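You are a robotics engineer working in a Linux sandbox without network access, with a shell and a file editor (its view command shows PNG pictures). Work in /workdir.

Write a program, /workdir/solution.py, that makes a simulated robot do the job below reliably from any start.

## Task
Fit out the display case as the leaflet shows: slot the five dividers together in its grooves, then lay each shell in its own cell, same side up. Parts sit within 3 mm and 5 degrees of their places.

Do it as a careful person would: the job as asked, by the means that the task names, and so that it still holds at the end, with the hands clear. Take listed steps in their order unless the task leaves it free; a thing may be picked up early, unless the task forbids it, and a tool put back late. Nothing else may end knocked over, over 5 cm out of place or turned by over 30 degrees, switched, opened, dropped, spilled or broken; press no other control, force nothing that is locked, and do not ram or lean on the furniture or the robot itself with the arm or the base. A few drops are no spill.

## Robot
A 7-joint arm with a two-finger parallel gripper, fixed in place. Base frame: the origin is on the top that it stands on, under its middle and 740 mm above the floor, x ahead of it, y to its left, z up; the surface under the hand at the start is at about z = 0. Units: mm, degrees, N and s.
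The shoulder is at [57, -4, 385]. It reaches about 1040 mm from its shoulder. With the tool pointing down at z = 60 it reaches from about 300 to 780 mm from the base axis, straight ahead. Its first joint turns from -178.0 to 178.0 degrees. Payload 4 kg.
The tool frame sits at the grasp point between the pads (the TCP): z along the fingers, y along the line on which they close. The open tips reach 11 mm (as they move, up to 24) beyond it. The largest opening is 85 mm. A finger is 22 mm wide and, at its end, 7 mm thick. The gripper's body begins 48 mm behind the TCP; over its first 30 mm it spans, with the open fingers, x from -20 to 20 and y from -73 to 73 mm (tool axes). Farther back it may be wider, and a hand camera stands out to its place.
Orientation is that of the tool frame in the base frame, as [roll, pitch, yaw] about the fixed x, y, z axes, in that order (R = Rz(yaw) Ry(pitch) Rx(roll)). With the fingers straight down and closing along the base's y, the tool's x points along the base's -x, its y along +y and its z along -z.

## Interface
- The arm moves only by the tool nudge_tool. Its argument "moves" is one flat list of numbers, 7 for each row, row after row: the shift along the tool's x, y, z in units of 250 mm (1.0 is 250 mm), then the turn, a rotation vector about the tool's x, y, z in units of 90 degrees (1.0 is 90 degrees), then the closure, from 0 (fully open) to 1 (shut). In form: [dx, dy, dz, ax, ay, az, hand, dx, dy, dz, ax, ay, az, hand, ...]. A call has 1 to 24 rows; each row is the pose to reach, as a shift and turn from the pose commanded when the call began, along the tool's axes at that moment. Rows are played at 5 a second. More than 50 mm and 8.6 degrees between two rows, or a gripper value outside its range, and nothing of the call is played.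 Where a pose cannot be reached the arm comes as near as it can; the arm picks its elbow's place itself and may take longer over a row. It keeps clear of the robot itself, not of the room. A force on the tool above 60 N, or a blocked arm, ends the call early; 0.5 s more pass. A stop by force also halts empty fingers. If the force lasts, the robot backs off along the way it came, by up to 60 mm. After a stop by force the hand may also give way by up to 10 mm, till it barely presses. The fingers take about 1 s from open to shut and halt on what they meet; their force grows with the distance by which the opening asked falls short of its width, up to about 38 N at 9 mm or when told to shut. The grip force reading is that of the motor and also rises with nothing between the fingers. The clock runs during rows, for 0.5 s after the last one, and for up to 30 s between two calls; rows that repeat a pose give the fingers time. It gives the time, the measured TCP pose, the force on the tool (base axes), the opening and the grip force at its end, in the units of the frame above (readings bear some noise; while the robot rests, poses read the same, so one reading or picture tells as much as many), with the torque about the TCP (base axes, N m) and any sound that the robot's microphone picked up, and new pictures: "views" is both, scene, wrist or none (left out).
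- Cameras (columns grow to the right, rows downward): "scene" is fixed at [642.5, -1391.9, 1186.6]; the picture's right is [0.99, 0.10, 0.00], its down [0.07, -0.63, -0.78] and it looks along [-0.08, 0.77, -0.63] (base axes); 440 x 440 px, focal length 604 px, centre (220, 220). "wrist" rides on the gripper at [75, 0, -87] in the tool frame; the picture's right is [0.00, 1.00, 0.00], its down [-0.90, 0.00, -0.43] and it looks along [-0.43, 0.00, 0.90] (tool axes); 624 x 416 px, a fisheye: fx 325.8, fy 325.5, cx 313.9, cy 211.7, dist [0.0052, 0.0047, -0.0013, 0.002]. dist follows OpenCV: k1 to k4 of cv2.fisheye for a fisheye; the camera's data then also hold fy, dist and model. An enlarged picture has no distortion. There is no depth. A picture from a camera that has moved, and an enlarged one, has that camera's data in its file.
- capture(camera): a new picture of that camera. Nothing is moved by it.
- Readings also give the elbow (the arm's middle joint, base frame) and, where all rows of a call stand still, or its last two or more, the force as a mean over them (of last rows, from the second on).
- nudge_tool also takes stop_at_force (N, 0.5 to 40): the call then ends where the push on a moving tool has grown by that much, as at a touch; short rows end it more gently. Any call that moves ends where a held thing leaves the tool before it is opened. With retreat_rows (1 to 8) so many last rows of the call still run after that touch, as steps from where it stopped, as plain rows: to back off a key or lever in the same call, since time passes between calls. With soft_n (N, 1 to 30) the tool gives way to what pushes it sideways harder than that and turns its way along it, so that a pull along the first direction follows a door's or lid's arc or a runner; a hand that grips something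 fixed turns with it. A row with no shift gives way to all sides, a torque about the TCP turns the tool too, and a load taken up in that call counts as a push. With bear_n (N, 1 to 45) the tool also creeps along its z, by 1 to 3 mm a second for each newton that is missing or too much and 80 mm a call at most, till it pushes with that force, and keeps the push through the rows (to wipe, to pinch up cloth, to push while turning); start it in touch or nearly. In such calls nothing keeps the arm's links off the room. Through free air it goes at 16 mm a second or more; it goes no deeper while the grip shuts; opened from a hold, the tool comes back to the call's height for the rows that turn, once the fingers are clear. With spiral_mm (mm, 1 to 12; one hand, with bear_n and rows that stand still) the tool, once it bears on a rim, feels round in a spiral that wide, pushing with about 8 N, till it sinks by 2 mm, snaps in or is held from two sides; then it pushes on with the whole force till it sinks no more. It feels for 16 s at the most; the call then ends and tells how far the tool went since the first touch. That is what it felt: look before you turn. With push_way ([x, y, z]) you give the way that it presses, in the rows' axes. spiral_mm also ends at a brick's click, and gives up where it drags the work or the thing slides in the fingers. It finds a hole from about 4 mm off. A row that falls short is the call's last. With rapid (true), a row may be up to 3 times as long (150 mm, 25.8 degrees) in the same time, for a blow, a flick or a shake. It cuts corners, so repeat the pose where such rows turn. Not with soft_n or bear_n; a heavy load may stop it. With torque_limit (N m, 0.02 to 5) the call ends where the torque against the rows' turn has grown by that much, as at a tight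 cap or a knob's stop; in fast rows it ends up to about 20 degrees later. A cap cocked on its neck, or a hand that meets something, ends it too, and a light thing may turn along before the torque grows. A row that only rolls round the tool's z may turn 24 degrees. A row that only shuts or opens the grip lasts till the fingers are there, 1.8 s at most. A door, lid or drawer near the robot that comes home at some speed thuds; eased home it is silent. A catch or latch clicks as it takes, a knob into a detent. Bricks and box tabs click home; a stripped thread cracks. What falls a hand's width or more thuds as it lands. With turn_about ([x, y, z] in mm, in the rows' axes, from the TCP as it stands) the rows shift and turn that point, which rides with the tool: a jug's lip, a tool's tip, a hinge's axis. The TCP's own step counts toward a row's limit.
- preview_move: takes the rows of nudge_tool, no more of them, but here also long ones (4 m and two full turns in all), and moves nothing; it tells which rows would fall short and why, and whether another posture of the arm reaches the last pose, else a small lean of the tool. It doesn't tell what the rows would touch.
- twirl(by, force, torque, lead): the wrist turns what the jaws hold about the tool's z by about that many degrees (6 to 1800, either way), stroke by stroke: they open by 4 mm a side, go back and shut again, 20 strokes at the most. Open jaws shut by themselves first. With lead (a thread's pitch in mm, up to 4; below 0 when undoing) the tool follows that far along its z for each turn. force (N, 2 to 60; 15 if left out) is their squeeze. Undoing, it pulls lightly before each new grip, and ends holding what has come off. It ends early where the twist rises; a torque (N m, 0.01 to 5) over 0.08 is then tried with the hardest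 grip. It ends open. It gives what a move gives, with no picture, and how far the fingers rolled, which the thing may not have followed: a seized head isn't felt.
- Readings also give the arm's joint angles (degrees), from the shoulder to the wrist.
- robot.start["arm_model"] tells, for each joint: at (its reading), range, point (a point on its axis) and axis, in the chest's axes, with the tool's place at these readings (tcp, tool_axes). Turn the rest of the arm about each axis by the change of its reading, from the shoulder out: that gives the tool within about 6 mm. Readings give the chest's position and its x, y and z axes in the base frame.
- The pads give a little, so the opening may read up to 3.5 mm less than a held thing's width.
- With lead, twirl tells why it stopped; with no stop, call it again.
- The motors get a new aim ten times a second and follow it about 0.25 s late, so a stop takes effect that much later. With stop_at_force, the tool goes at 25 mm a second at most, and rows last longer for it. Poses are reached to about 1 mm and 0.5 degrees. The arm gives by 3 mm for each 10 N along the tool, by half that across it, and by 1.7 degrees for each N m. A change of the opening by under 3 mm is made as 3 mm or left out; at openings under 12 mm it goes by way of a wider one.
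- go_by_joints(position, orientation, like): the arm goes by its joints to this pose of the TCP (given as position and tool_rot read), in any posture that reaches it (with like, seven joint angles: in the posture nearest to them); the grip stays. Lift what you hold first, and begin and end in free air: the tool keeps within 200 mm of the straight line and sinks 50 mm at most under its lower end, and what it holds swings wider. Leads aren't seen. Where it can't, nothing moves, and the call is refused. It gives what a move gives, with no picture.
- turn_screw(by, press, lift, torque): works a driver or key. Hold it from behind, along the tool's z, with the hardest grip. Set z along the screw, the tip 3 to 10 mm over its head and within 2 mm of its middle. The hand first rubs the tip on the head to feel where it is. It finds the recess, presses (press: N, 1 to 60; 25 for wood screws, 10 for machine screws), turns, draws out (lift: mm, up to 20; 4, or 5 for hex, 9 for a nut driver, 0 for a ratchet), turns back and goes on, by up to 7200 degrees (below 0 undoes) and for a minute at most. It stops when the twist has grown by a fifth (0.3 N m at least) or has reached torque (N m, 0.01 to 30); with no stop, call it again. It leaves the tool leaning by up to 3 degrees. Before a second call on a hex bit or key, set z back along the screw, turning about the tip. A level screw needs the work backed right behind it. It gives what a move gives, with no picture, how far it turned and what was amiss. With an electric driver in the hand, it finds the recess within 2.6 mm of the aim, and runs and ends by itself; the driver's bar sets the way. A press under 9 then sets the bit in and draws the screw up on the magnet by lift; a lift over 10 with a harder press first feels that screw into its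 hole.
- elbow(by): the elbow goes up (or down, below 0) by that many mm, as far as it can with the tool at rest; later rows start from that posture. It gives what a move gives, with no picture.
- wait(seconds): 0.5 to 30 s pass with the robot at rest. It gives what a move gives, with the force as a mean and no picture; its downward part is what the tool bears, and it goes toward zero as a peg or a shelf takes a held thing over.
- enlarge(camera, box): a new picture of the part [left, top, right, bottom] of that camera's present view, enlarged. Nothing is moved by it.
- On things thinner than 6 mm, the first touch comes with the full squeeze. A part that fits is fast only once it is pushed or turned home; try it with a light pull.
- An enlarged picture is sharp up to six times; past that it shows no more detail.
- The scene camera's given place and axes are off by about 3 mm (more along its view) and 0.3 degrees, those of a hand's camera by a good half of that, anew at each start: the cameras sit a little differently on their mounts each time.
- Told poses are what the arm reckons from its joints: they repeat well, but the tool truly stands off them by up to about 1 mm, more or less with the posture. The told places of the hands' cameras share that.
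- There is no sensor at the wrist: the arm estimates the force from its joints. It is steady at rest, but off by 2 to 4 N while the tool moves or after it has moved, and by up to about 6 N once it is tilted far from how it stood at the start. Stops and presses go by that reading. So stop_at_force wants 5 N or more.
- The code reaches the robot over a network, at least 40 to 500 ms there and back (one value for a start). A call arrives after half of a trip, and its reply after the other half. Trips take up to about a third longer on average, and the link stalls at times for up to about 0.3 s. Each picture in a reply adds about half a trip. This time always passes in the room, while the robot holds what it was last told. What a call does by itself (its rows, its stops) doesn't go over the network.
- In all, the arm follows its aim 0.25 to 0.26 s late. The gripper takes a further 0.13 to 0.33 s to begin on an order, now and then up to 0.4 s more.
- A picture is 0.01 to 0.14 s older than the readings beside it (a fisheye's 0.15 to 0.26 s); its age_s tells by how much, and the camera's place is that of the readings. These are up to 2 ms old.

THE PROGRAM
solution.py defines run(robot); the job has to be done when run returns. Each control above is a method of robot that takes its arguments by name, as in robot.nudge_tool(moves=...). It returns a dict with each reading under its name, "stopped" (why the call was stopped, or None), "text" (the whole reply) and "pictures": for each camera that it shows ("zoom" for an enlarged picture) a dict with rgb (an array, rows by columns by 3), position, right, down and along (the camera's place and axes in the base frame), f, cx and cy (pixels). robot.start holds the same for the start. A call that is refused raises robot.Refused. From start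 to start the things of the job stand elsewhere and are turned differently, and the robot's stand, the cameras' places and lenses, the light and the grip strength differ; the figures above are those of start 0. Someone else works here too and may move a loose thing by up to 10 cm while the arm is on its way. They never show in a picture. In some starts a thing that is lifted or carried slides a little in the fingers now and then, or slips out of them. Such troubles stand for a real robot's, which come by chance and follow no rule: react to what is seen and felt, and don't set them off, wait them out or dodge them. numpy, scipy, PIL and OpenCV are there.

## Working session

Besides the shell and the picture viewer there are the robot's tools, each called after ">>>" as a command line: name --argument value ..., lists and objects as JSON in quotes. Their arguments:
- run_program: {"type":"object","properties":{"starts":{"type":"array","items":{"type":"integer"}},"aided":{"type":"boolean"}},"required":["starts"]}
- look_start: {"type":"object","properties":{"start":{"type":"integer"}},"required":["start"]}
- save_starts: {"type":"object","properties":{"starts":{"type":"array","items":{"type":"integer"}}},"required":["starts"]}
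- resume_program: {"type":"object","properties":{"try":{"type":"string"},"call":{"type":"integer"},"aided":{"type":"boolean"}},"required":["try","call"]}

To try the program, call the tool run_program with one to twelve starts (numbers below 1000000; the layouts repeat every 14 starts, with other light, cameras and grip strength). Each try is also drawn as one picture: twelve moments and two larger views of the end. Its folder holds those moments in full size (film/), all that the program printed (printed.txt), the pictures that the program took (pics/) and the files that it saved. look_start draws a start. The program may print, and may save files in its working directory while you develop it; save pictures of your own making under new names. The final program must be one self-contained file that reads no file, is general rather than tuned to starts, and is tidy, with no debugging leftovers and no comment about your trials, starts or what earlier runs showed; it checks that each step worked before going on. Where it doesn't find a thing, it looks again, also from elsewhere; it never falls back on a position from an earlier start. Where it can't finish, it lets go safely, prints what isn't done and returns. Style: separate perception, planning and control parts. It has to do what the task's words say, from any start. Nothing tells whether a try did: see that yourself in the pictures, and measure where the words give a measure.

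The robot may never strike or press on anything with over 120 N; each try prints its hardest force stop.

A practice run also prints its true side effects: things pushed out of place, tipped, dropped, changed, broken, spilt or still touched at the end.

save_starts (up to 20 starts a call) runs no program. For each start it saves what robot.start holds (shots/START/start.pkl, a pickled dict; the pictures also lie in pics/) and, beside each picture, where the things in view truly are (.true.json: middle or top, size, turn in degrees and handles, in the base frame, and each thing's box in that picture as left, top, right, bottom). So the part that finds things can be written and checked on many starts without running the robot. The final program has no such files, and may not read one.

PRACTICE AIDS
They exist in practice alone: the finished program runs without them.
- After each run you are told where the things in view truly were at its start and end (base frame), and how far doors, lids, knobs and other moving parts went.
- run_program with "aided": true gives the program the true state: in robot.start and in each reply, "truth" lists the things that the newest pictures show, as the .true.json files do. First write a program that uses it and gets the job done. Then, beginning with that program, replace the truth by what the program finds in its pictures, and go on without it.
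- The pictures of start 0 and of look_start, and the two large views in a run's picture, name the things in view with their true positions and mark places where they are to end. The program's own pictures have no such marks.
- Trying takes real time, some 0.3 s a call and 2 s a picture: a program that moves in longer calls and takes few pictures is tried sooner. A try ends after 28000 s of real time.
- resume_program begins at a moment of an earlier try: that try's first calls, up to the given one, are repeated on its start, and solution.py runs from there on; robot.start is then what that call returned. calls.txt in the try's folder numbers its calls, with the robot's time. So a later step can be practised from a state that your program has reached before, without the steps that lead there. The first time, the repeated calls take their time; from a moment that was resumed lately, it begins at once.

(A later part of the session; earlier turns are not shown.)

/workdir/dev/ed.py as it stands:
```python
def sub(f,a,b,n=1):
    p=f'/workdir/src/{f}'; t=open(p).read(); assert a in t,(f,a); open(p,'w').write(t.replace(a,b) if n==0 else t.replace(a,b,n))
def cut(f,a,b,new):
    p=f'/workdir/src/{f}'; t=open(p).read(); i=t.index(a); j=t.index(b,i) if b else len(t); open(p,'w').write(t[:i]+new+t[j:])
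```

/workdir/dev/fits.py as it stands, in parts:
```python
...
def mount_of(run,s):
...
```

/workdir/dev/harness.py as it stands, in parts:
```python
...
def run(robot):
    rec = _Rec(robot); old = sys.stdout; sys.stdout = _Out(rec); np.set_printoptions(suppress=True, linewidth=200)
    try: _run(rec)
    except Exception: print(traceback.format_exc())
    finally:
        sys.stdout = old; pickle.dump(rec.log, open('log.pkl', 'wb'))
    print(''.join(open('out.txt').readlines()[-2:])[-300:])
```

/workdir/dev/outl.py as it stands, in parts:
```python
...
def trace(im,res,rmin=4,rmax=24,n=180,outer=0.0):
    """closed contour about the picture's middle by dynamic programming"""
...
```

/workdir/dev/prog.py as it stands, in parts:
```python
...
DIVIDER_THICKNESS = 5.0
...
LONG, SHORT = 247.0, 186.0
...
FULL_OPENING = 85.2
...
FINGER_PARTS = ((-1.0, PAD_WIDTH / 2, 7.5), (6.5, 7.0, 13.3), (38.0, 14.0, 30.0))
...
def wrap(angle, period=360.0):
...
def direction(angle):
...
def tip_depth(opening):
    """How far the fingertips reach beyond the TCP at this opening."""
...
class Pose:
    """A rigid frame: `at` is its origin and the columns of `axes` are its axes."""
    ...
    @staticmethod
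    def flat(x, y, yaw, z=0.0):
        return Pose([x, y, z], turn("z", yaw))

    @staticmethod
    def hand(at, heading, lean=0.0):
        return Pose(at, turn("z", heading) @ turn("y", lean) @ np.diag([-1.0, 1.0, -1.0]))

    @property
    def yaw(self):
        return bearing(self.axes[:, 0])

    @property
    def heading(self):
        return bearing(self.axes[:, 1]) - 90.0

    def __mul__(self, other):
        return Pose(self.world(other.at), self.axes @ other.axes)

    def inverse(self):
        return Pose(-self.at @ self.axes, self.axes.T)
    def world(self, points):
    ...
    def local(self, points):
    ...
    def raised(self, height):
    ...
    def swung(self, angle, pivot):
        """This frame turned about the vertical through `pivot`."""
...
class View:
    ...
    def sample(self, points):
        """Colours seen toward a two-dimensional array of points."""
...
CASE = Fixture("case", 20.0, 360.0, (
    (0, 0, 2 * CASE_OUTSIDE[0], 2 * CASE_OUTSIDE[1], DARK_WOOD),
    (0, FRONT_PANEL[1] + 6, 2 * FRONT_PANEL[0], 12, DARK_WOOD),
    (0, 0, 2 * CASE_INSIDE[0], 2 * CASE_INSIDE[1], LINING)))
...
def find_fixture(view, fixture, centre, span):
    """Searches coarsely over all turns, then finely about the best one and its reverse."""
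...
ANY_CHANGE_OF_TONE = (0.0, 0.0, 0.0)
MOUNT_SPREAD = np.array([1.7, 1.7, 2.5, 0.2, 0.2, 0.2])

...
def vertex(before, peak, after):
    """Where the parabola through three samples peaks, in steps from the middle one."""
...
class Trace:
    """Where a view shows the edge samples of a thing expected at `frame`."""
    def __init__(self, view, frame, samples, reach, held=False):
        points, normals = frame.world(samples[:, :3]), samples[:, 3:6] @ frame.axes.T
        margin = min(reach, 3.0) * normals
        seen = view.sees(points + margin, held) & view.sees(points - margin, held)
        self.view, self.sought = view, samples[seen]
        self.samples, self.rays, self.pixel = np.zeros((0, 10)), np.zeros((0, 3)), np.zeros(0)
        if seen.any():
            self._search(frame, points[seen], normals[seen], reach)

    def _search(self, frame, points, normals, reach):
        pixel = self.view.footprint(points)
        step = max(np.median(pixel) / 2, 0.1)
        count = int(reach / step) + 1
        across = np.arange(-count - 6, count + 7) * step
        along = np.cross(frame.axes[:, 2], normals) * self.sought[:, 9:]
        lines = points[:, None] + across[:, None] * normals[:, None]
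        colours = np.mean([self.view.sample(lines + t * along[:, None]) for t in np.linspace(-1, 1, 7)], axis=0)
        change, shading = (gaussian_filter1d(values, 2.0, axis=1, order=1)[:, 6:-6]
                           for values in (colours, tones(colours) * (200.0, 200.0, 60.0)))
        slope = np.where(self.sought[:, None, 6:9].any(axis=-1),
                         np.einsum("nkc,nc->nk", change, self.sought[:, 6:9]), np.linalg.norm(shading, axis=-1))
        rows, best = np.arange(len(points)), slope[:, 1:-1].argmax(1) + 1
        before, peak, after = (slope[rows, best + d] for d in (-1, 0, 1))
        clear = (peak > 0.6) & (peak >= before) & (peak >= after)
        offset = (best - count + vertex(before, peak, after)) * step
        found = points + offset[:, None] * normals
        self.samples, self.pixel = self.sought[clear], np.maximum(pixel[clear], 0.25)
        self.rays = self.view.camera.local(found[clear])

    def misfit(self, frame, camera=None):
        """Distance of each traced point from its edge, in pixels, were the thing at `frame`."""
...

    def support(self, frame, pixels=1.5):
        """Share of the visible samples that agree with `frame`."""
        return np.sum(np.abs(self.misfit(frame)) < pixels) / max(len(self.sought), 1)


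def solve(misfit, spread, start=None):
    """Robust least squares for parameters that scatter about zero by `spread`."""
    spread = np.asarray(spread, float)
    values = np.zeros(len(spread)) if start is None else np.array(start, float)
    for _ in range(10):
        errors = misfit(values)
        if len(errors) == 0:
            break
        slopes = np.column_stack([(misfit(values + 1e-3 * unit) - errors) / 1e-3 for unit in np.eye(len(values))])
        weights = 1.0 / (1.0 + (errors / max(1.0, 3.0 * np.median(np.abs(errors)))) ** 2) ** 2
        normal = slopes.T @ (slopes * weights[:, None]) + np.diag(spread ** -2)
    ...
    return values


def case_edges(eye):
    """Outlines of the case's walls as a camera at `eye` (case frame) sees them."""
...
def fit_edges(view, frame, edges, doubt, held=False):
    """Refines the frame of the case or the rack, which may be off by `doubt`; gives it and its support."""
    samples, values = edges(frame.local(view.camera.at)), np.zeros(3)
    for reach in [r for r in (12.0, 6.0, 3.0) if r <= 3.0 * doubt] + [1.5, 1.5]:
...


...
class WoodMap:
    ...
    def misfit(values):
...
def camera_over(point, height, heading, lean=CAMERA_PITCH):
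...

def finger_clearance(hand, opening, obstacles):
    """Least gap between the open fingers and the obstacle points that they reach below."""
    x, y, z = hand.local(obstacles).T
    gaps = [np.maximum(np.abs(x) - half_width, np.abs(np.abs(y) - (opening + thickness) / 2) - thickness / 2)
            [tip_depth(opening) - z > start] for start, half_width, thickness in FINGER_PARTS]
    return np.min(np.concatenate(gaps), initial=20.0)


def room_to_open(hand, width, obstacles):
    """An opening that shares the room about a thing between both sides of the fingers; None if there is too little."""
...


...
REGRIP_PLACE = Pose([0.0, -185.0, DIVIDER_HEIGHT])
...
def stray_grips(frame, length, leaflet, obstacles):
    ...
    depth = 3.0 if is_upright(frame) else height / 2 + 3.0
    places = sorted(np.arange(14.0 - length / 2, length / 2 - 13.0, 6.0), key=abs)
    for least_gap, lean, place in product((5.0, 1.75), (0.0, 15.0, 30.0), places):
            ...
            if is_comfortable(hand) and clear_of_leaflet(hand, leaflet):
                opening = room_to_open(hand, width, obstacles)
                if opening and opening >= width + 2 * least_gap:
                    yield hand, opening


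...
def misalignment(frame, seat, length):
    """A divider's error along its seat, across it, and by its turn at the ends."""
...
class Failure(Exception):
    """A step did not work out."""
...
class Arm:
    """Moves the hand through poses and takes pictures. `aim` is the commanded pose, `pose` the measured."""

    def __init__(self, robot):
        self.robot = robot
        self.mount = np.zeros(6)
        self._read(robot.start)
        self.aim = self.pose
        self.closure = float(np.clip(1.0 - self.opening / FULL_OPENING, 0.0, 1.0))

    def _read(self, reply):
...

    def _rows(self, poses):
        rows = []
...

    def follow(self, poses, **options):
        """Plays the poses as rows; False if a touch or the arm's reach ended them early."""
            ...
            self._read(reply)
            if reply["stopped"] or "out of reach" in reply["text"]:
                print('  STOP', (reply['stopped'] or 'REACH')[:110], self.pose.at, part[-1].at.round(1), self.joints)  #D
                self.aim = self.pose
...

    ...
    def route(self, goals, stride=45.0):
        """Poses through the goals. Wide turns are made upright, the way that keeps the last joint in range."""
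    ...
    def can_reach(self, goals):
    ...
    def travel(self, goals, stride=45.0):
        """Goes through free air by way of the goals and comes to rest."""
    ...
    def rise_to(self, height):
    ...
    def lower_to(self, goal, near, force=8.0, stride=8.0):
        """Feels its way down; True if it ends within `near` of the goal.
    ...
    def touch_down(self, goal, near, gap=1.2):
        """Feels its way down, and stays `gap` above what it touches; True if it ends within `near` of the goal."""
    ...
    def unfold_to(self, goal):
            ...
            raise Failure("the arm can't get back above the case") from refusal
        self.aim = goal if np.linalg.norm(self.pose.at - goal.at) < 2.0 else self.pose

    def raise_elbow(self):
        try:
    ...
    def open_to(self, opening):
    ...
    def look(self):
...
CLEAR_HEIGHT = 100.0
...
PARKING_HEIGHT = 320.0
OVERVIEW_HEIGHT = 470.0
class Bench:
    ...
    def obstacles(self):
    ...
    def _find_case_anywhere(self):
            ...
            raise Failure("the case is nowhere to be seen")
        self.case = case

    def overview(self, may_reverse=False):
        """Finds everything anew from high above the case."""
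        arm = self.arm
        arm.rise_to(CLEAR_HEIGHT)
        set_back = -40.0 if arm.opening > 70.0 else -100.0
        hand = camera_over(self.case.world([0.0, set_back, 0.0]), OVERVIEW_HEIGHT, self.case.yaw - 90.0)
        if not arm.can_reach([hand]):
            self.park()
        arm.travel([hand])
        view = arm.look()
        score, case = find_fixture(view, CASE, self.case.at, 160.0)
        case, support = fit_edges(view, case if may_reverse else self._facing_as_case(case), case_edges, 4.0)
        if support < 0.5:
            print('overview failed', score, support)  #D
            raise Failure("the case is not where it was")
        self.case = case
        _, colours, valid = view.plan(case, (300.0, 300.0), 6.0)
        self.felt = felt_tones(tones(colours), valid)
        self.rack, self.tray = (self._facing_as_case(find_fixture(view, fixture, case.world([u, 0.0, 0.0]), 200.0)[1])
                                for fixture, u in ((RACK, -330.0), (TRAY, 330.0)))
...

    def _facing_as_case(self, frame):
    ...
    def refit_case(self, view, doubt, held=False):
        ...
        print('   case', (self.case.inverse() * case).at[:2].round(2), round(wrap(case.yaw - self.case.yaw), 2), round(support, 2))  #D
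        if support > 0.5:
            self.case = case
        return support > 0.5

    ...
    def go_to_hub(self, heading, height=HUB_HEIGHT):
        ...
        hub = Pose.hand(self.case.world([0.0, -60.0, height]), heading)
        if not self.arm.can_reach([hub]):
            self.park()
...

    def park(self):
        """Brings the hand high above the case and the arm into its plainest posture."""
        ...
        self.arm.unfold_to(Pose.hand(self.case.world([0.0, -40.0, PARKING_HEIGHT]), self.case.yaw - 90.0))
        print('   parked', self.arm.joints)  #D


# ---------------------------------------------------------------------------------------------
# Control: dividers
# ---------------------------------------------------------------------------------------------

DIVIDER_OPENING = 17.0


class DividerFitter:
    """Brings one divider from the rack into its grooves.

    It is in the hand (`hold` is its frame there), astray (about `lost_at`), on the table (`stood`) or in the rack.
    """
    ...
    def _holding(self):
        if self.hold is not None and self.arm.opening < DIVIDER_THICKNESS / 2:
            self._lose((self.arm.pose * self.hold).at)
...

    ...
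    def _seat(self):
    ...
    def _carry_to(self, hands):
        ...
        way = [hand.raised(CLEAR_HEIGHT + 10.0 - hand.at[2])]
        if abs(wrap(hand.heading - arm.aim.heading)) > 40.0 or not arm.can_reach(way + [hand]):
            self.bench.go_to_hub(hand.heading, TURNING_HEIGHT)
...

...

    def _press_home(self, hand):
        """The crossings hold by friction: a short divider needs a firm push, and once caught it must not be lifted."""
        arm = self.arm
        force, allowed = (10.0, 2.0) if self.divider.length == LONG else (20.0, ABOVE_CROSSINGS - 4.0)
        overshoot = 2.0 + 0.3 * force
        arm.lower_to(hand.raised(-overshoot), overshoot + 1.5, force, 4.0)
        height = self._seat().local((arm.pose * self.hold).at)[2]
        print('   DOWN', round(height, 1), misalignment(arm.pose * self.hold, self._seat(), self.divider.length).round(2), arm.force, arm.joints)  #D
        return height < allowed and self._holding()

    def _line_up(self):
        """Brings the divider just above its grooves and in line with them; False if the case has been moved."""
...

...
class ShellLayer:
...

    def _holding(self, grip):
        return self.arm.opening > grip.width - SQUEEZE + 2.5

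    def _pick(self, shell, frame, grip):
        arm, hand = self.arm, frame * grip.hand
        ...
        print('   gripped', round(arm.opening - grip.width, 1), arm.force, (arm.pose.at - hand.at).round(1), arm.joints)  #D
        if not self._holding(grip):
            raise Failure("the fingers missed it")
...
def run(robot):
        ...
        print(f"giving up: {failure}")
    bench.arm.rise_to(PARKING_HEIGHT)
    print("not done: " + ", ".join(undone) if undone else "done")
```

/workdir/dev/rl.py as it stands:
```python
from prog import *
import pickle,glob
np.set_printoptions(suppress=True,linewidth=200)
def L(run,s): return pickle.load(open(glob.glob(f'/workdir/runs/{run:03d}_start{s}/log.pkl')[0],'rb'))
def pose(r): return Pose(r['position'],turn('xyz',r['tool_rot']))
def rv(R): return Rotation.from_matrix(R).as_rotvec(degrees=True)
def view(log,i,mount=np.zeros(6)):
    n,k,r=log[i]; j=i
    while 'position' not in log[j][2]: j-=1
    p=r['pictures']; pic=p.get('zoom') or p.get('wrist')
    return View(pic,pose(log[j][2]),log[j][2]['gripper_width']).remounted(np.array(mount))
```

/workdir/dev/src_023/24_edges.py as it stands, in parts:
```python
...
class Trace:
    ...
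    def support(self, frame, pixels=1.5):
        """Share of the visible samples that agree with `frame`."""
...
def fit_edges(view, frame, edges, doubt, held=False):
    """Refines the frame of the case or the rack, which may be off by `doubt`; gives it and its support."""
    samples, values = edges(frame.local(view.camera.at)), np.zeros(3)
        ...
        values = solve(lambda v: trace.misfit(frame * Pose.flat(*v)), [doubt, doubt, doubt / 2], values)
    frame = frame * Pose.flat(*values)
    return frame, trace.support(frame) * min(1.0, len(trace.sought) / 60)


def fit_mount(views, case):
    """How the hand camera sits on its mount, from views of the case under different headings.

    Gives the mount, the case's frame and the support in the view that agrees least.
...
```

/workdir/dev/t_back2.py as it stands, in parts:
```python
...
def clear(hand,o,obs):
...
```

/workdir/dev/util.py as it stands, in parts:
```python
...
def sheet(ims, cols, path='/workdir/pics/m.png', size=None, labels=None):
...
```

View /workdir/pics/m.png

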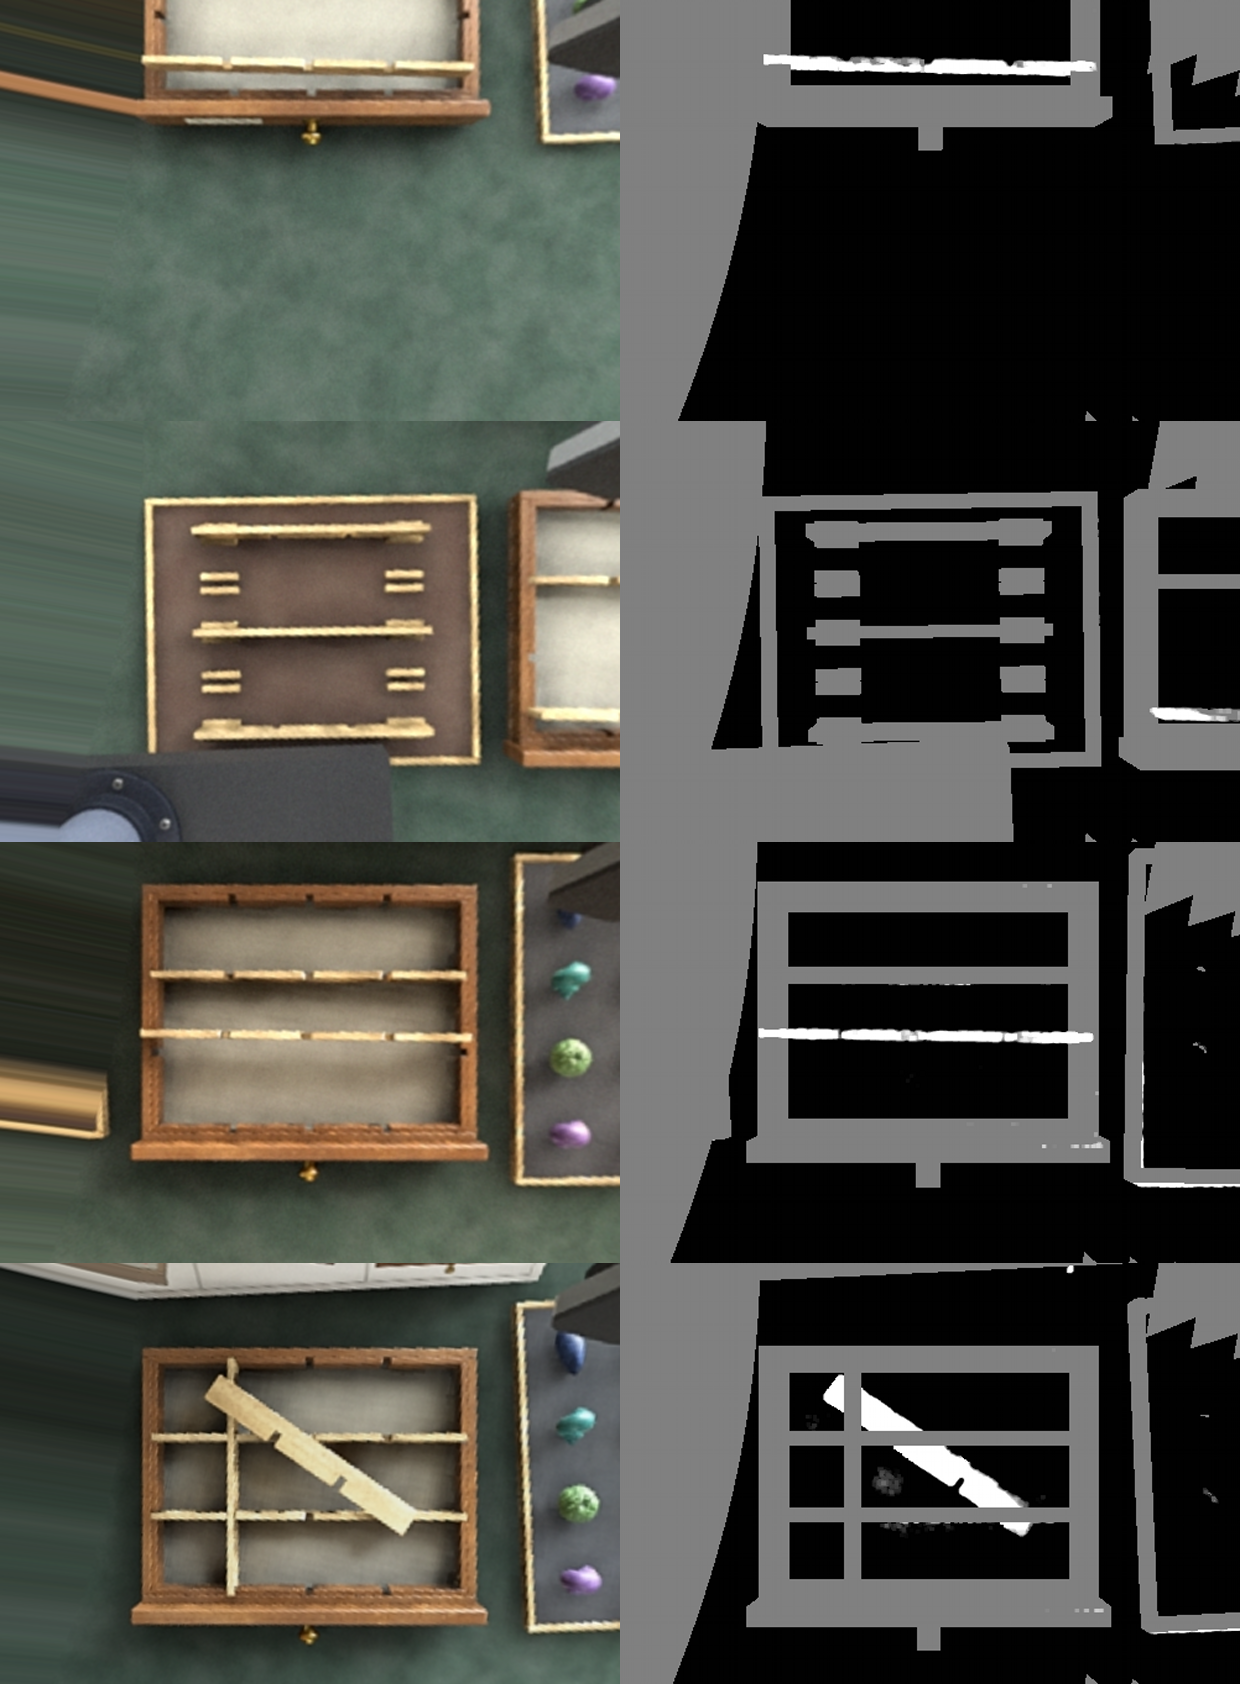

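```bash
cd /workdir; cat runs/0{19,20,22,23}_*/out.txt | grep -E "overview (0|failed)" | awk '{if($4=="failed") print "F", substr($5,1,4), substr($6,1,4); else print $4,$5}' | sort | uniq -c | awk '{printf "%s:%s/%s%s  ", $1,$2,$3,$4}'; echo; cat runs/0{19,20,22,23}_*/out.txt | grep -E "\]    case " | awk '{print substr($NF,1,3)}' | sort | uniq -c | tr '\n' ' '; echo;  cat runs/0{19,20,22,23}_*/out.txt | grep -E "\] mount " | awk '{print $NF}' | tr '\n' ' '; grep -h -A3 "DOWN" runs/023_start303/out.txt | cut -c1-200 | tail -30
```

```text
2:0.43/0.72  1:0.44/0.69  2:0.44/0.74  3:0.44/0.75  1:0.44/0.76  1:0.45/0.7  3:0.45/0.74  1:0.46/0.8  1:0.47/0.76  2:0.49/0.74  1:0.49/0.75  1:0.5/0.72  1:0.5/0.73  1:0.5/0.75  1:0.53/0.75  1:0.54/0.75  1:0.57/0.72  1:0.61/0.66  1:0.65/0.74  1:0.68/0.67  1:0.68/0.79  1:0.7/0.72  1:0.71/0.8  1:0.72/0.74  1:0.72/0.86  1:0.74/0.74  1:0.78/0.74  1:0.79/0.84  1:0.8/0.8  1:0.8/0.86  1:0.8/0.87  3:0.81/0.72  3:0.81/0.74  2:0.81/0.75  1:0.81/0.76  1:0.81/0.82  1:0.82/0.51  3:0.82/0.75  1:0.82/0.76  1:0.82/0.84  2:0.82/0.86  1:0.82/0.87  1:0.83/0.73  1:0.83/0.74  1:0.83/0.84  3:0.83/0.87  2:0.84/0.75  1:0.84/0.84  2:0.85/0.75  5:F/0.680.47  3:F/0.680.48  2:F/0.690.48  1:F/0.690.49  3:F/0.810.47  1:F/0.810.48  
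      3 0.5      24 0.6      60 0.7     114 0.8     127 0.9 
0.85 0.85 0.86 0.86 0.95 0.89 0.84 0.89 0.85 0.85 0.88 [108 160s]    DOWN -0.2 [0.76 0.11 0.02] [-1.   0.9  2.8] [-24.5  58.9 -23.9  98.5  17.9  38.8 126.7]
[111 163s]    seated 1.0 [0.   0.06 0.16]
[116 168s] DIVIDER front long divider (0.0, 30.0) [25. 25.  0.]
[118 171s]    rack [ 0.96 -0.31] -0.02 0.89
--
[216 302s]    DOWN -0.2 [0.33 0.02 0.19] [ 0.1 -1.3  0.5] [-30.1  56.5 -21.5 105.5  18.1  34.4 132.2]
[219 306s]    seated 1.0 [0.   0.17 0.18]
[224 311s] DIVIDER left short divider (-5.0, 12.0) [0. 0. 0.]
[226 314s]    rack [ 0.92 -0.65] 0.16 0.93
--
[318 451s]    DOWN 0.0 [0.15 0.01 0.16] [0.  0.5 1.8] [ 39.   66.9  55.8 112.  -61.9  49.3 -85.8]
[321 454s]    seated 1.0 [0.   0.21 0.12]
[324 466s]    parked [-17.3  17.8  -5.5 102.2   1.9  60.3  53.8]
[328 472s] DIVIDER middle short divider (-5.0, 20.0) [0. 0. 0.]
--
[424 621s]    DOWN 12.1 [0.44 0.66 0.26] [-0.5 -1.1  0.3] [ 30.4  65.7  54.8 104.5 -55.5  50.9 -88.2]
[425 622s] middle short divider: it didn't go into its grooves
[431 640s]    parked [-18.5  17.6  -6.9 102.4   2.2  60.1  52.2]
[435 646s]    case [ 0.92 -0.29] 0.02 0.82
```

```bash
cd /workdir; grep -E "\]    case .* 0\.(5.?|6[0-3]?)$" runs/0{18,19,20,22,23}_*/out.txt | cut -c6-90; cat dev/t_ov2.py dev/fits.py
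```

```text
018_start203/out.txt:[662 637s]    case [-1.1  -2.33] 0.17 0.55
019_start301/out.txt:[793 1288s]    case [-0.34 -0.05] -0.03 0.54
019_start301/out.txt:[810 1327s]    case [1.02 0.28] -0.04 0.6
022_start307/out.txt:[64 90s]    case [ 0.64 -0.03] -0.02 0.57
023_start303/out.txt:[270 374s]    case [-0.06 -0.99] 0.03 0.56
from fits import *
def parts(v,case):
    S=case_edges(case.local(v.camera.at)); tr=Trace(v,case,S,3.0); e=tr.misfit(case); out=[]
    key=lambda S: [f"{'uv'[int(abs(s[4])>.5)]}{s[int(abs(s[4])>.5)]:.0f}" for s in S]
    k=np.array(key(tr.samples)); k0=np.array(key(tr.sought))
    for n in sorted(set(k0)): out.append(f'{n}:{np.median(e[k==n]) if (k==n).any() else 9:.1f}({(k==n).sum()}/{(k0==n).sum()})')
    return ' '.join(out)
ims=[]
for run,s,i,t in ((23,305,6,(467,-87,-42)),(20,305,None,(467,-87,-42))):
    log=L(run,s)
    if i is None: i=[j for j,(n,k,r) in enumerate(log) if n=='capture' and k['camera']=='wrist'][0]
    v=view(log,i); sc,c=find_fixture(v,CASE,[*t[:2],0],160); print(sc,c.at,c.yaw); f,sup=fit_edges(v,c,case_edges,4.0); print(f.at,f.yaw,sup); print(parts(v,f))
    ims.append(v.plan(f*Pose([0,0,25.7]),(150,130),0.5)[1][::-1])
sheet(ims,2)
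from rl import *
from util import sheet
import re
def mount_of(run,s):
    t=open(f'/workdir/runs/{run:03d}_start{s}/out.txt').read()
    return np.array(eval(re.findall(r'mount (\[.*\])',t)[-1]))[3:9]
def felt_of(log):
    i=[i for i,(n,k,r) in enumerate(log) if n=='capture' and k['camera']=='wrist'][0]; v=view(log,i)
    pts,c,val=v.plan(Pose([*v.camera.at[:2],0]),(300,300),6); return felt_tones(tones(c),val)
NAME={s.name:s for s in SHELLS}
def fits(run,s):
    log=L(run,s); M=mount_of(run,s); out=[]
    for l in open(f'/workdir/runs/{run:03d}_start{s}/out.txt'):
        m=re.match(r'\[(\d+) \d+s\]\s+fit (\w+ \w+) \[(.*)\] (\S+) (\S+) (\S+)',l)
        if m:
            sh=NAME[m[2]]; xy=np.array(m[3].split(),float)
            out.append((int(m[1]),sh,view(log,int(m[1]),M),Pose.flat(*xy,float(m[4]),sh.level),float(m[5]),float(m[6])))
    return out,felt_of(log)
def cut(v,sh,f,draw=True):
    im=v.plan(f,(27,27),.2)[1].copy()
    if draw:
        for p in sh.outline[0][::3]: cv2.circle(im,(int(round(p[0]*5+135)),int(round(p[1]*5+135))),0,(0,255,255),1)
    return im[::-1]
if __name__=='__main__':
    ims=[];lab=[]
    F,_=fits(19,302)
    for i,sh,v,f,sc,sup in F:
        if i>585 and not(613<i<620): ims.append(cut(v,sh,f)); lab.append(f'{i} {sup}')
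    for s in (301,302):
        F,_=fits(19,s)
        for i,sh,v,f,sc,sup in [x for x in F if 'peri' in x[1].name][:4]: ims.append(cut(v,sh,f)*1.6); lab.append(f'{s} {i} {sup} {f.yaw:.1f}')
    sheet(ims,5,labels=lab)
```

```bash
cd /workdir/dev; cat > t_x.py <<'E'
from fits import *
def parts(v,case,held):
    S=case_edges(case.local(v.camera.at)); tr=Trace(v,case,S,1.5,held); e=tr.misfit(case); out=[]
    key=lambda S: [f"{'uv'[int(abs(s[4])>.5)]}{s[int(abs(s[4])>.5)]:.0f}" for s in S]
    k=np.array(key(tr.samples)); k0=np.array(key(tr.sought))
    for n in sorted(set(k0)): out.append(f'{n}:{np.median(e[k==n]) if (k==n).any() else 9:.1f}({(abs(e[k==n])<1.5).sum()}/{(k==n).sum()}/{(k0==n).sum()})')
    return ' '.join(out)
ims=[]
for run,s,i in ((19,301,793),(22,307,64),(23,303,270),(19,301,810)):
    log=L(run,s); M=mount_of(run,s); v=view(log,i,M)
    t=[l for l in open(f'/workdir/runs/{run:03d}_start{s}/out.txt') if re.search(r'overview \d',l) and int(l[1:].split()[0])<i][-1]
    P=[eval(x) for x in re.findall(r'\(.*?\)',t)]
    f,sup=fit_edges(v,Pose.flat(*P[0]),case_edges,2.0); print(sup,parts(v,f,False)); ims.append(v.rgb)
sheet(ims,2)
E
python3 t_x.py
```

```text
0.5433070866141733 u120:9.0(0/0/27) u131:0.0(30/30/30) v101:0.0(36/36/36) v89:0.5(3/3/34)
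0.5664335664335665 u-131:9.0(0/0/1) u120:0.1(9/10/11) u131:0.2(5/5/5) v-112:1.4(3/4/38) v-89:0.2(0/2/21) v101:-0.1(35/35/35) v89:-0.2(29/29/32)
0.5632183908045977 u120:-1.9(0/1/27) u131:0.0(31/31/32) v-112:0.5(7/7/38) v-89:0.8(7/7/22) v101:-0.2(29/29/29) v89:-0.2(24/24/26)
0.5971223021582733 u120:9.0(0/0/22) u131:0.0(31/31/32) v-89:0.7(3/3/7) v101:0.0(41/41/41) v89:0.5(8/10/37)
```

View /workdir/pics/m.png

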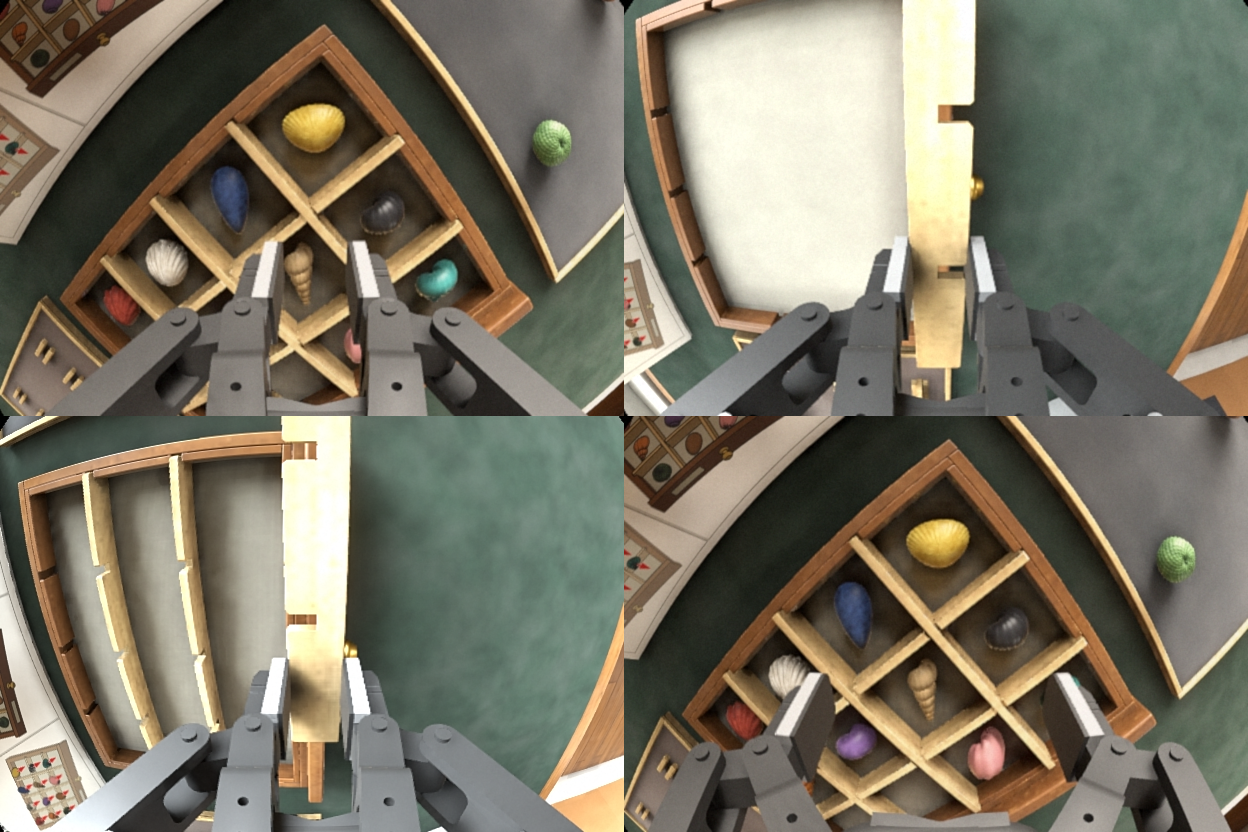

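```bash
cd /workdir/dev; python3 - <<'E'
from ed import *
cut('24_edges.py','    frame = frame * Pose.flat(*values)\n    return frame, trace.support(frame) * min','def fit_mount','''    frame = frame * Pose.flat(*values)
    agreeing = trace.samples[np.abs(trace.misfit(frame)) < 1.5]
    shares = (np.abs(agreeing[:, 3:5]).sum(axis=0) + 2.0) / (np.abs(trace.sought[:, 3:5]).sum(axis=0) + 4.0)
    return frame, shares.min() * min(1.0, len(agreeing) / 40)


''')
sub('24_edges.py','''    """Refines the frame of the case or the rack, which may be off by `doubt`; gives it and its support."""''','''    """Refines the frame of the case or the rack, which may be off by `doubt`.

    Also gives its support: the share of agreeing edges, along the axis where that is least.
    """''')
E
python3 build.py; cat > t_sup.py <<'E'
from fits import *
import glob
from multiprocessing import Pool
def one(d):
    run,s=int(d.split('/')[-1][:3]),int(d.split('start')[1]); txt=open(d+'/out.txt').read()
    if 'mount' not in txt: return []
    log=L(run,s); M=mount_of(run,s); rng=np.random.default_rng(s); out=[]
    for l in txt.splitlines():
        m=re.match(r'\[(\d+) \d+s\] +(.*)',l)
        if not m: continue
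        i,t=int(m[1]),m[2]
        if re.match(r'overview \d',t):
            P=[eval(x) for x in re.findall(r'\(.*?\)',t)]; F={'case':Pose.flat(*P[0]),'rack':Pose.flat(*P[1])}
        k=t.split()[0]
        if k in('case','rack','overview') and log[i][0]=='capture' and 'failed' not in t:
            v=view(log,i,M if i>14 else np.zeros(6)); kk='case' if k=='overview' else k; E={'case':case_edges,'rack':rack_edges}[kk]; held=1<v.opening<8
            f,sup=fit_edges(v,F[kk],E,2.0 if k=='case' else 4.0,held)
            a=rng.choice([0,90,180,270,rng.uniform(0,360)]); g=f*Pose.flat(*(direction(a)[:2]*rng.uniform(10,80)),rng.normal(0,1))
            g,s2=fit_edges(v,g,E,2.0 if k=='case' else 4.0,held)
            out.append((k,sup,s2 if np.linalg.norm(g.at-f.at)>3 else 0,run,s,i))
    return out
if __name__=='__main__':
    with Pool(2) as p: R=sum(p.map(one,sorted(glob.glob('/workdir/runs/0[12][90]_*'))[-6:]+glob.glob('/workdir/runs/023_*')),[])
    for k in('case','rack','overview'):
        r=[x for x in R if x[0]==k]; print(k,len(r),'true',[(round(float(x[1]),2),*x[3:]) for x in sorted(r,key=lambda x:x[1])[:6]],'false',np.sort([x[2] for x in r])[-8:].round(2))
E
python3 t_sup.py
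```

```text
multiprocessing.pool.RemoteTraceback: 
"""
Traceback (most recent call last):
  File "/workdir/dev/t_sup.py", line 17, in one
    f,sup=fit_edges(v,F[kk],E,2.0 if k=='case' else 4.0,held)
                      ^
UnboundLocalError: cannot access local variable 'F' where it is not associated with a value
"""

The above exception was the direct cause of the following exception:

Traceback (most recent call last):
  File "/workdir/dev/t_sup.py", line 23, in <module>
    with Pool(2) as p: R=sum(p.map(one,sorted(glob.glob('/workdir/runs/0[12][90]_*'))[-6:]+glob.glob('/workdir/runs/023_*')),[])
                             ~~~~~^^^^^^^^^^^^^^^^^^^^^^^^^^^^^^^^^^^^^^^^^^^^^^^^^^^^^^^^^^^^^^^^^^^^^^^^^^^^^^^^^^^^^^^^^^
UnboundLocalError: cannot access local variable 'F' where it is not associated with a value
```

```bash
cd /workdir/dev; sed -i "s/    if 'mount' not in txt: return \[\]/    if 'mount' not in txt or not re.search(r'overview \\\\d',txt): return []/; s/out=\[\]\$/out=[]; F=None/; s/if k in('case','rack','overview') and/if F and k in('case','rack','overview') and/" t_sup.py; python3 t_sup.py 2>&1 | tail -5
```

```text
case 311 true [(0.26, 20, 305, 176), (0.32, 20, 305, 173), (0.43, 20, 303, 574), (0.47, 20, 305, 206), (0.47, 19, 301, 132), (0.48, 19, 301, 129)] false [0.5  0.5  0.52 0.54 0.54 0.55 0.62 0.78]
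rack 80 true [(0.43, 23, 307, 152), (0.43, 23, 307, 254), (0.44, 23, 307, 291), (0.45, 23, 307, 328), (0.46, 23, 307, 217), (0.46, 23, 307, 439)] false [0.31 0.33 0.33 0.33 0.34 0.46 0.5  0.5 ]
overview 64 true [(0.49, 20, 305, 6), (0.54, 20, 303, 226), (0.55, 19, 301, 293), (0.6, 19, 301, 1168), (0.61, 19, 301, 801), (0.61, 19, 301, 1132)] false [0.28 0.28 0.3  0.31 0.31 0.31 0.31 0.32]
```

```bash
cd /workdir/dev; cat > t_sup.py <<'E'
from fits import *
import glob
from multiprocessing import Pool
def meas(v,f,E,held):
    tr=Trace(v,f,E(f.local(v.camera.at)),1.5,held); ag=tr.samples[np.abs(tr.misfit(f))<1.5]; S=tr.sought
    if len(S)==0: return [0]*5
    isag=(np.abs(S[:,None,:3]-ag[None,:,:3]).sum(-1)<1e-6).any(1); br=v.sample(f.world(S[:,:3])[None])[0].max(-1)
    out=[]
    for D in (0,50,70):
        keep=isag|(br>D); out.append(isag.sum()/max(keep.sum(),60))
    for D in (50,70):
        keep=isag|(br>D); out.append(((np.abs(ag[:,3:5]).sum(0)+2)/(np.abs(S[keep,3:5]).sum(0)+4)).min()*min(1,len(ag)/40))
    return out
def one(d):
    run,s=int(d.split('/')[-1][:3]),int(d.split('start')[1]); txt=open(d+'/out.txt').read()
    if 'mount' not in txt or not re.search(r'overview \d',txt): return []
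    log=L(run,s); M=mount_of(run,s); rng=np.random.default_rng(s); out=[]; F=None
    for l in txt.splitlines():
        m=re.match(r'\[(\d+) \d+s\] +(.*)',l)
        if not m: continue
        i,t=int(m[1]),m[2]
        if re.match(r'overview \d',t):
            P=[eval(x) for x in re.findall(r'\(.*?\)',t)]; F={'case':Pose.flat(*P[0]),'rack':Pose.flat(*P[1])}
        k=t.split()[0]
        if F and k in('case','rack','overview') and log[i][0]=='capture' and 'failed' not in t:
            v=view(log,i,M if i>14 else np.zeros(6)); kk='case' if k=='overview' else k; E={'case':case_edges,'rack':rack_edges}[kk]; held=1<v.opening<8
            f,sup=fit_edges(v,F[kk],E,2.0 if k=='case' else 4.0,held)
            a=rng.choice([0,90,180,270,*rng.uniform(0,360,4)]); g=f*Pose.flat(*(direction(a)[:2]*rng.uniform(10,80)),rng.normal(0,1))
            g,s2=fit_edges(v,g,E,2.0 if k=='case' else 4.0,held)
            out.append((k,meas(v,f,E,held),meas(v,g,E,held) if np.linalg.norm(g.at-f.at)>3 else [0]*5,run,s,i))
    return out
if __name__=='__main__':
    with Pool(2) as p: R=sum(p.map(one,sorted(glob.glob('/workdir/runs/0[12][90]_*'))[-6:]+glob.glob('/workdir/runs/023_*')),[])
    for k in('case','rack','overview'):
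        T=np.array([x[1] for x in R if x[0]==k]); Fa=np.array([x[2] for x in R if x[0]==k]); print(k,len(T))
        for j in range(5): print('  ',j,np.sort(T[:,j])[:6].round(2),np.sort(Fa[:,j])[[-30,-20,-10,-5,-3,-2,-1]].round(2))
E
python3 t_sup.py
```

```text
case 311
   0 [0.54 0.55 0.56 0.6  0.6  0.64] [0.66 0.7  0.74 0.77 0.79 0.79 0.83]
   1 [0.55 0.57 0.61 0.65 0.66 0.66] [0.71 0.75 0.83 0.87 0.91 0.91 0.93]
   2 [0.63 0.67 0.68 0.71 0.73 0.73] [0.78 0.84 0.89 0.93 0.94 0.94 0.95]
   3 [0.38 0.42 0.5  0.52 0.52 0.52] [0.41 0.45 0.5  0.66 0.7  0.77 0.78]
   4 [0.52 0.53 0.53 0.54 0.55 0.56] [0.48 0.5  0.62 0.71 0.77 0.78 0.78]
rack 80
   0 [0.53 0.53 0.55 0.55 0.55 0.55] [0.36 0.43 0.49 0.6  0.67 0.75 0.82]
   1 [0.53 0.53 0.55 0.55 0.55 0.55] [0.36 0.44 0.5  0.65 0.72 0.75 0.82]
   2 [0.57 0.59 0.6  0.61 0.65 0.65] [0.44 0.53 0.64 0.78 0.81 0.81 0.83]
   3 [0.41 0.42 0.42 0.44 0.45 0.45] [0.16 0.24 0.33 0.37 0.38 0.39 0.47]
   4 [0.42 0.43 0.44 0.45 0.46 0.46] [0.21 0.25 0.37 0.45 0.47 0.54 0.75]
overview 64
   0 [0.5  0.66 0.67 0.69 0.7  0.71] [0.3  0.39 0.47 0.52 0.54 0.54 0.63]
   1 [0.5  0.72 0.72 0.72 0.74 0.74] [0.34 0.48 0.58 0.69 0.71 0.74 0.78]
   2 [0.51 0.73 0.73 0.74 0.74 0.75] [0.4  0.58 0.66 0.78 0.78 0.79 0.81]
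   3 [0.49 0.66 0.66 0.67 0.7  0.72] [0.12 0.17 0.3  0.35 0.36 0.38 0.46]
   4 [0.49 0.69 0.69 0.72 0.73 0.73] [0.12 0.22 0.35 0.36 0.4  0.43 0.51]
```

```bash
cd /workdir/dev; python3 - <<'E'
from ed import *
sub('24_edges.py','MOUNT_SPREAD = ','DEEP_SHADOW = 70.0\nENOUGH_SUPPORT = 0.38\nMOUNT_SPREAD = ')
sub('24_edges.py','        self.view, self.sought = view, samples[seen]\n','        self.view, self.sought, self.found = view, samples[seen], np.zeros(seen.sum(), bool)\n')
sub('24_edges.py','''        clear = (peak > 0.6) & (peak >= before) & (peak >= after)
        offset = (best - count + vertex(before, peak, after)) * step
        found = points + offset[:, None] * normals
        self.samples, self.pixel = self.sought[clear], np.maximum(pixel[clear], 0.25)
        self.rays = self.view.camera.local(found[clear])
''','''        offset = (best - count + vertex(before, peak, after)) * step
        self.found = (peak > 0.6) & (peak >= before) & (peak >= after)
        self.samples, self.pixel = self.sought[self.found], np.maximum(pixel[self.found], 0.25)
        self.rays = self.view.camera.local((points + offset[:, None] * normals)[self.found])
''')
cut('24_edges.py','    def support(self','def solve','''    def agreeing(self, frame, pixels=1.5):
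        """Which of the visible samples agree with `frame`."""
        mask = self.found.copy()
        mask[self.found] = np.abs(self.misfit(frame)) < pixels
        return mask

    def support(self, frame, pixels=1.5):
        return self.agreeing(frame, pixels).sum() / max(len(self.sought), 1)

    def support_both_ways(self, frame):
        """The share of agreeing samples along the axis where it is least; those lost in shadow don't count."""
        agreeing = self.agreeing(frame)
        if not agreeing.any():
            return 0.0
        lit = self.view.sample(frame.world(self.sought[None, :, :3]))[0].max(axis=-1) > DEEP_SHADOW
        axes = np.abs(self.sought[:, 3:5])
        return np.min((agreeing @ axes + 2.0) / ((agreeing | lit) @ axes + 4.0)) * min(1.0, agreeing.sum() / 40)


''')
cut('24_edges.py','    """Refines the frame of the case or the rack','    samples, values = edges','''    """Refines the frame of the case or the rack, which may be off by `doubt`; gives it and its support."""
''')
cut('24_edges.py','    agreeing = trace.samples[np.abs','def fit_mount','''    return frame, trace.support_both_ways(frame)


''')
# overview
cut('60_bench.py','    def overview(self','        self.case = case\n        _, colours','''    def overview(self, may_reverse=False):
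        """Finds everything anew from high above the case."""
        arm = self.arm
        arm.rise_to(CLEAR_HEIGHT)
        set_back = -40.0 if arm.opening > 70.0 else -100.0
        for aside in (0.0, -70.0, 70.0):
            hand = camera_over(self.case.world([aside, set_back, 0.0]), OVERVIEW_HEIGHT, self.case.yaw - 90.0)
            if not arm.can_reach([hand]):
                self.park()
            arm.travel([hand])
            view = arm.look()
            score, case = find_fixture(view, CASE, self.case.at, 160.0)
            case, support = fit_edges(view, case if may_reverse else self._facing_as_case(case), case_edges, 4.0)
            if score > 0.3 and support > ENOUGH_SUPPORT:
                break
            print('overview failed', score, support)  #D
        else:
            raise Failure("the case can't be made out from above")
''')
sub('60_bench.py','''        if support > 0.5:
            self.case = case
        return support > 0.5''','''        if support > ENOUGH_SUPPORT:
            self.case = case
        return support > ENOUGH_SUPPORT''')
sub('60_bench.py','''        if support > 0.5:
            self.rack = rack
        return support > 0.3''','''        if support > ENOUGH_SUPPORT:
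            self.rack = rack
        return support > 0.5 * ENOUGH_SUPPORT''')
# finger sweep
cut('40_plan.py','def finger_clearance','def room_to_open','''def finger_clearance(hand, opening, obstacles):
    """Least gap between the room that the fingers sweep as they shut and the obstacle points that they reach below."""
    x, y, z = hand.local(obstacles).T
    gaps = [np.maximum(np.abs(x) - half_width, np.abs(y) - opening / 2 - thickness)[tip_depth(opening) - z > start]
            for start, half_width, thickness in FINGER_PARTS]
    return np.min(np.concatenate(gaps), initial=20.0)


''')
sub('40_plan.py','''    places = sorted(np.arange(14.0''','''    beside = obstacles[np.abs(centre_line.local(obstacles)[:, 1]) > width / 2 - 3.0]
    places = sorted(np.arange(14.0''')
sub('40_plan.py','opening = room_to_open(hand, width, obstacles)\n                if opening and','opening = room_to_open(hand, width, beside)\n                if opening and')
cut('70_dividers.py','    def _press_home','    def _line_up','''    def _press_home(self, hand):
        """False if a long divider stays proud. The crossings hold a short one by friction: it must not be lifted again."""
        arm, is_short = self.arm, self.divider.length == SHORT
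        force = 20.0 if is_short else 10.0
        overshoot = 2.0 + 0.3 * force
        arm.lower_to(hand.raised(-overshoot), overshoot + 1.5, force, 4.0)
        height = self._seat().local((arm.pose * self.hold).at)[2]
        print('   DOWN', round(height, 1), misalignment(arm.pose * self.hold, self._seat(), self.divider.length).round(2), arm.force, arm.joints)  #D
        return is_short or height < 2.0

''')
E
python3 build.py; grep -n "raise Failure(\"the case can't be made out\")" -B12 prog.py | head -20
```

```text
1298-
1299-    def survey(self):
1300-        self.arm.rise_to(360.0)
1301-        self.arm.open_to(FULL_OPENING)
1302-        for _ in range(4):
1303-            try:
1304-                self._find_case_anywhere()
1305-                self.overview(may_reverse=True)
1306-                return self._calibrate()
1307-            except Failure as failure:
1308-                print(f"survey: {failure}")
1309-                self.arm.rise_to(360.0)
1310:        raise Failure("the case can't be made out")
```

```bash
cd /workdir/dev; python3 - <<'E'
from ed import *
sub('50_arm.py','''    """Moves the hand through poses and takes pictures. `aim` is the commanded pose, `pose` the measured."""
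''','''    """Moves the hand through poses and takes pictures. `aim` is the commanded pose, `pose` the measured.

    `cramped` tells that the arm has fallen short of a pose in its present posture.
    """
''')
sub('50_arm.py','        self.mount = np.zeros(6)\n','        self.mount, self.cramped = np.zeros(6), False\n')
sub('50_arm.py','''            if reply["stopped"] or "out of reach" in reply["text"]:
''','''            fell_short = "out of reach" in reply["text"]
            if reply["stopped"] or fell_short:
''')
sub('50_arm.py','''  #D
                self.aim = self.pose
                return False''','''  #D
                self.aim, self.cramped = self.pose, self.cramped or fell_short
                return False''')
sub('50_arm.py','''        self.aim = goal if np.linalg.norm(self.pose.at - goal.at) < 2.0 else self.pose
''','''        self.aim = goal if np.linalg.norm(self.pose.at - goal.at) < 2.0 else self.pose
        self.cramped = False
''')
sub('50_arm.py','''    def _rows(self, poses):''','''    @property
    def is_holding(self):
        return self.opening > FULL_OPENING * (1.0 - self.closure) + 2.5

    def _rows(self, poses):''')
sub('60_bench.py','        if not self.arm.can_reach([hub]):','        if self.arm.cramped or not self.arm.can_reach([hub]):')
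sub('60_bench.py','''        print('   parked', self.arm.joints)  #D
''','''        print('   parked', self.arm.joints)  #D

    def withdraw(self):
        """Sets down on the table whatever is still held, and brings the hand clear."""
        arm = self.arm
        if arm.is_holding and self.case is not None:
            arm.rise_to(CLEAR_HEIGHT + 10.0)
            alongside = arm.aim.swung(wrap(self.case.yaw - arm.aim.heading, 180.0), arm.aim.at)
            low = Pose(self.case.world(REGRIP_PLACE.at), alongside.axes)
            arm.follow(arm.route([low.raised(arm.aim.at[2] - low.at[2])]))
            arm.touch_down(arm.aim.raised(low.at[2] - arm.aim.at[2]), 0.0, 0.0)
            arm.open_to(arm.opening + 16.0)
        arm.rise_to(PARKING_HEIGHT)
''')
sub('70_dividers.py','if self.hold is not None and self.arm.opening < DIVIDER_THICKNESS / 2:','if self.hold is not None and not self.arm.is_holding:')
sub('70_dividers.py','        if abs(wrap(hand.heading - arm.aim.heading)) > 40.0 or not','        if arm.cramped or abs(wrap(hand.heading - arm.aim.heading)) > 40.0 or not')
cut('80_shells.py','    def _holding(self, grip)','    def _pick','')
sub('80_shells.py','self._holding(grip)','arm.is_holding',0)
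sub('90_run.py','''    bench.arm.rise_to(PARKING_HEIGHT)
    print''','''    finally:
        bench.withdraw()
    print''')
E
python3 build.py harness; python3 -c "import prog"; grep -n "is_holding" prog.py | head -20; cat /workdir/runs/020_start305/out.txt | grep -E "gripped|placed" | awk '{print $3,$4}' | tr '\n' ' '
```

```text
1141:    def is_holding(self):
1433:        if arm.is_holding and self.case is not None:
1476:        if self.hold is not None and not self.arm.is_holding:
1922:        if not arm.is_holding:
1929:        if not arm.is_holding:
1942:        if arm.is_holding:
gripped -0.1 placed -0.1 gripped -0.4 placed -0.4 gripped -0.3 placed -0.3 gripped -0.2 placed -0.2 gripped -0.2 placed -0.2 gripped -0.2 placed -0.2 gripped -0.3 placed -0.3 gripped -0.1 placed -0.1 gripped -0.1 placed -0.1 gripped -0.1 placed -0.1 gripped -0.2 placed -0.6 gripped -1.1 placed -1.5 gripped -1.5 placed -1.5 gripped -0.3 placed -0.3 gripped 0.2 placed 0.2 
```

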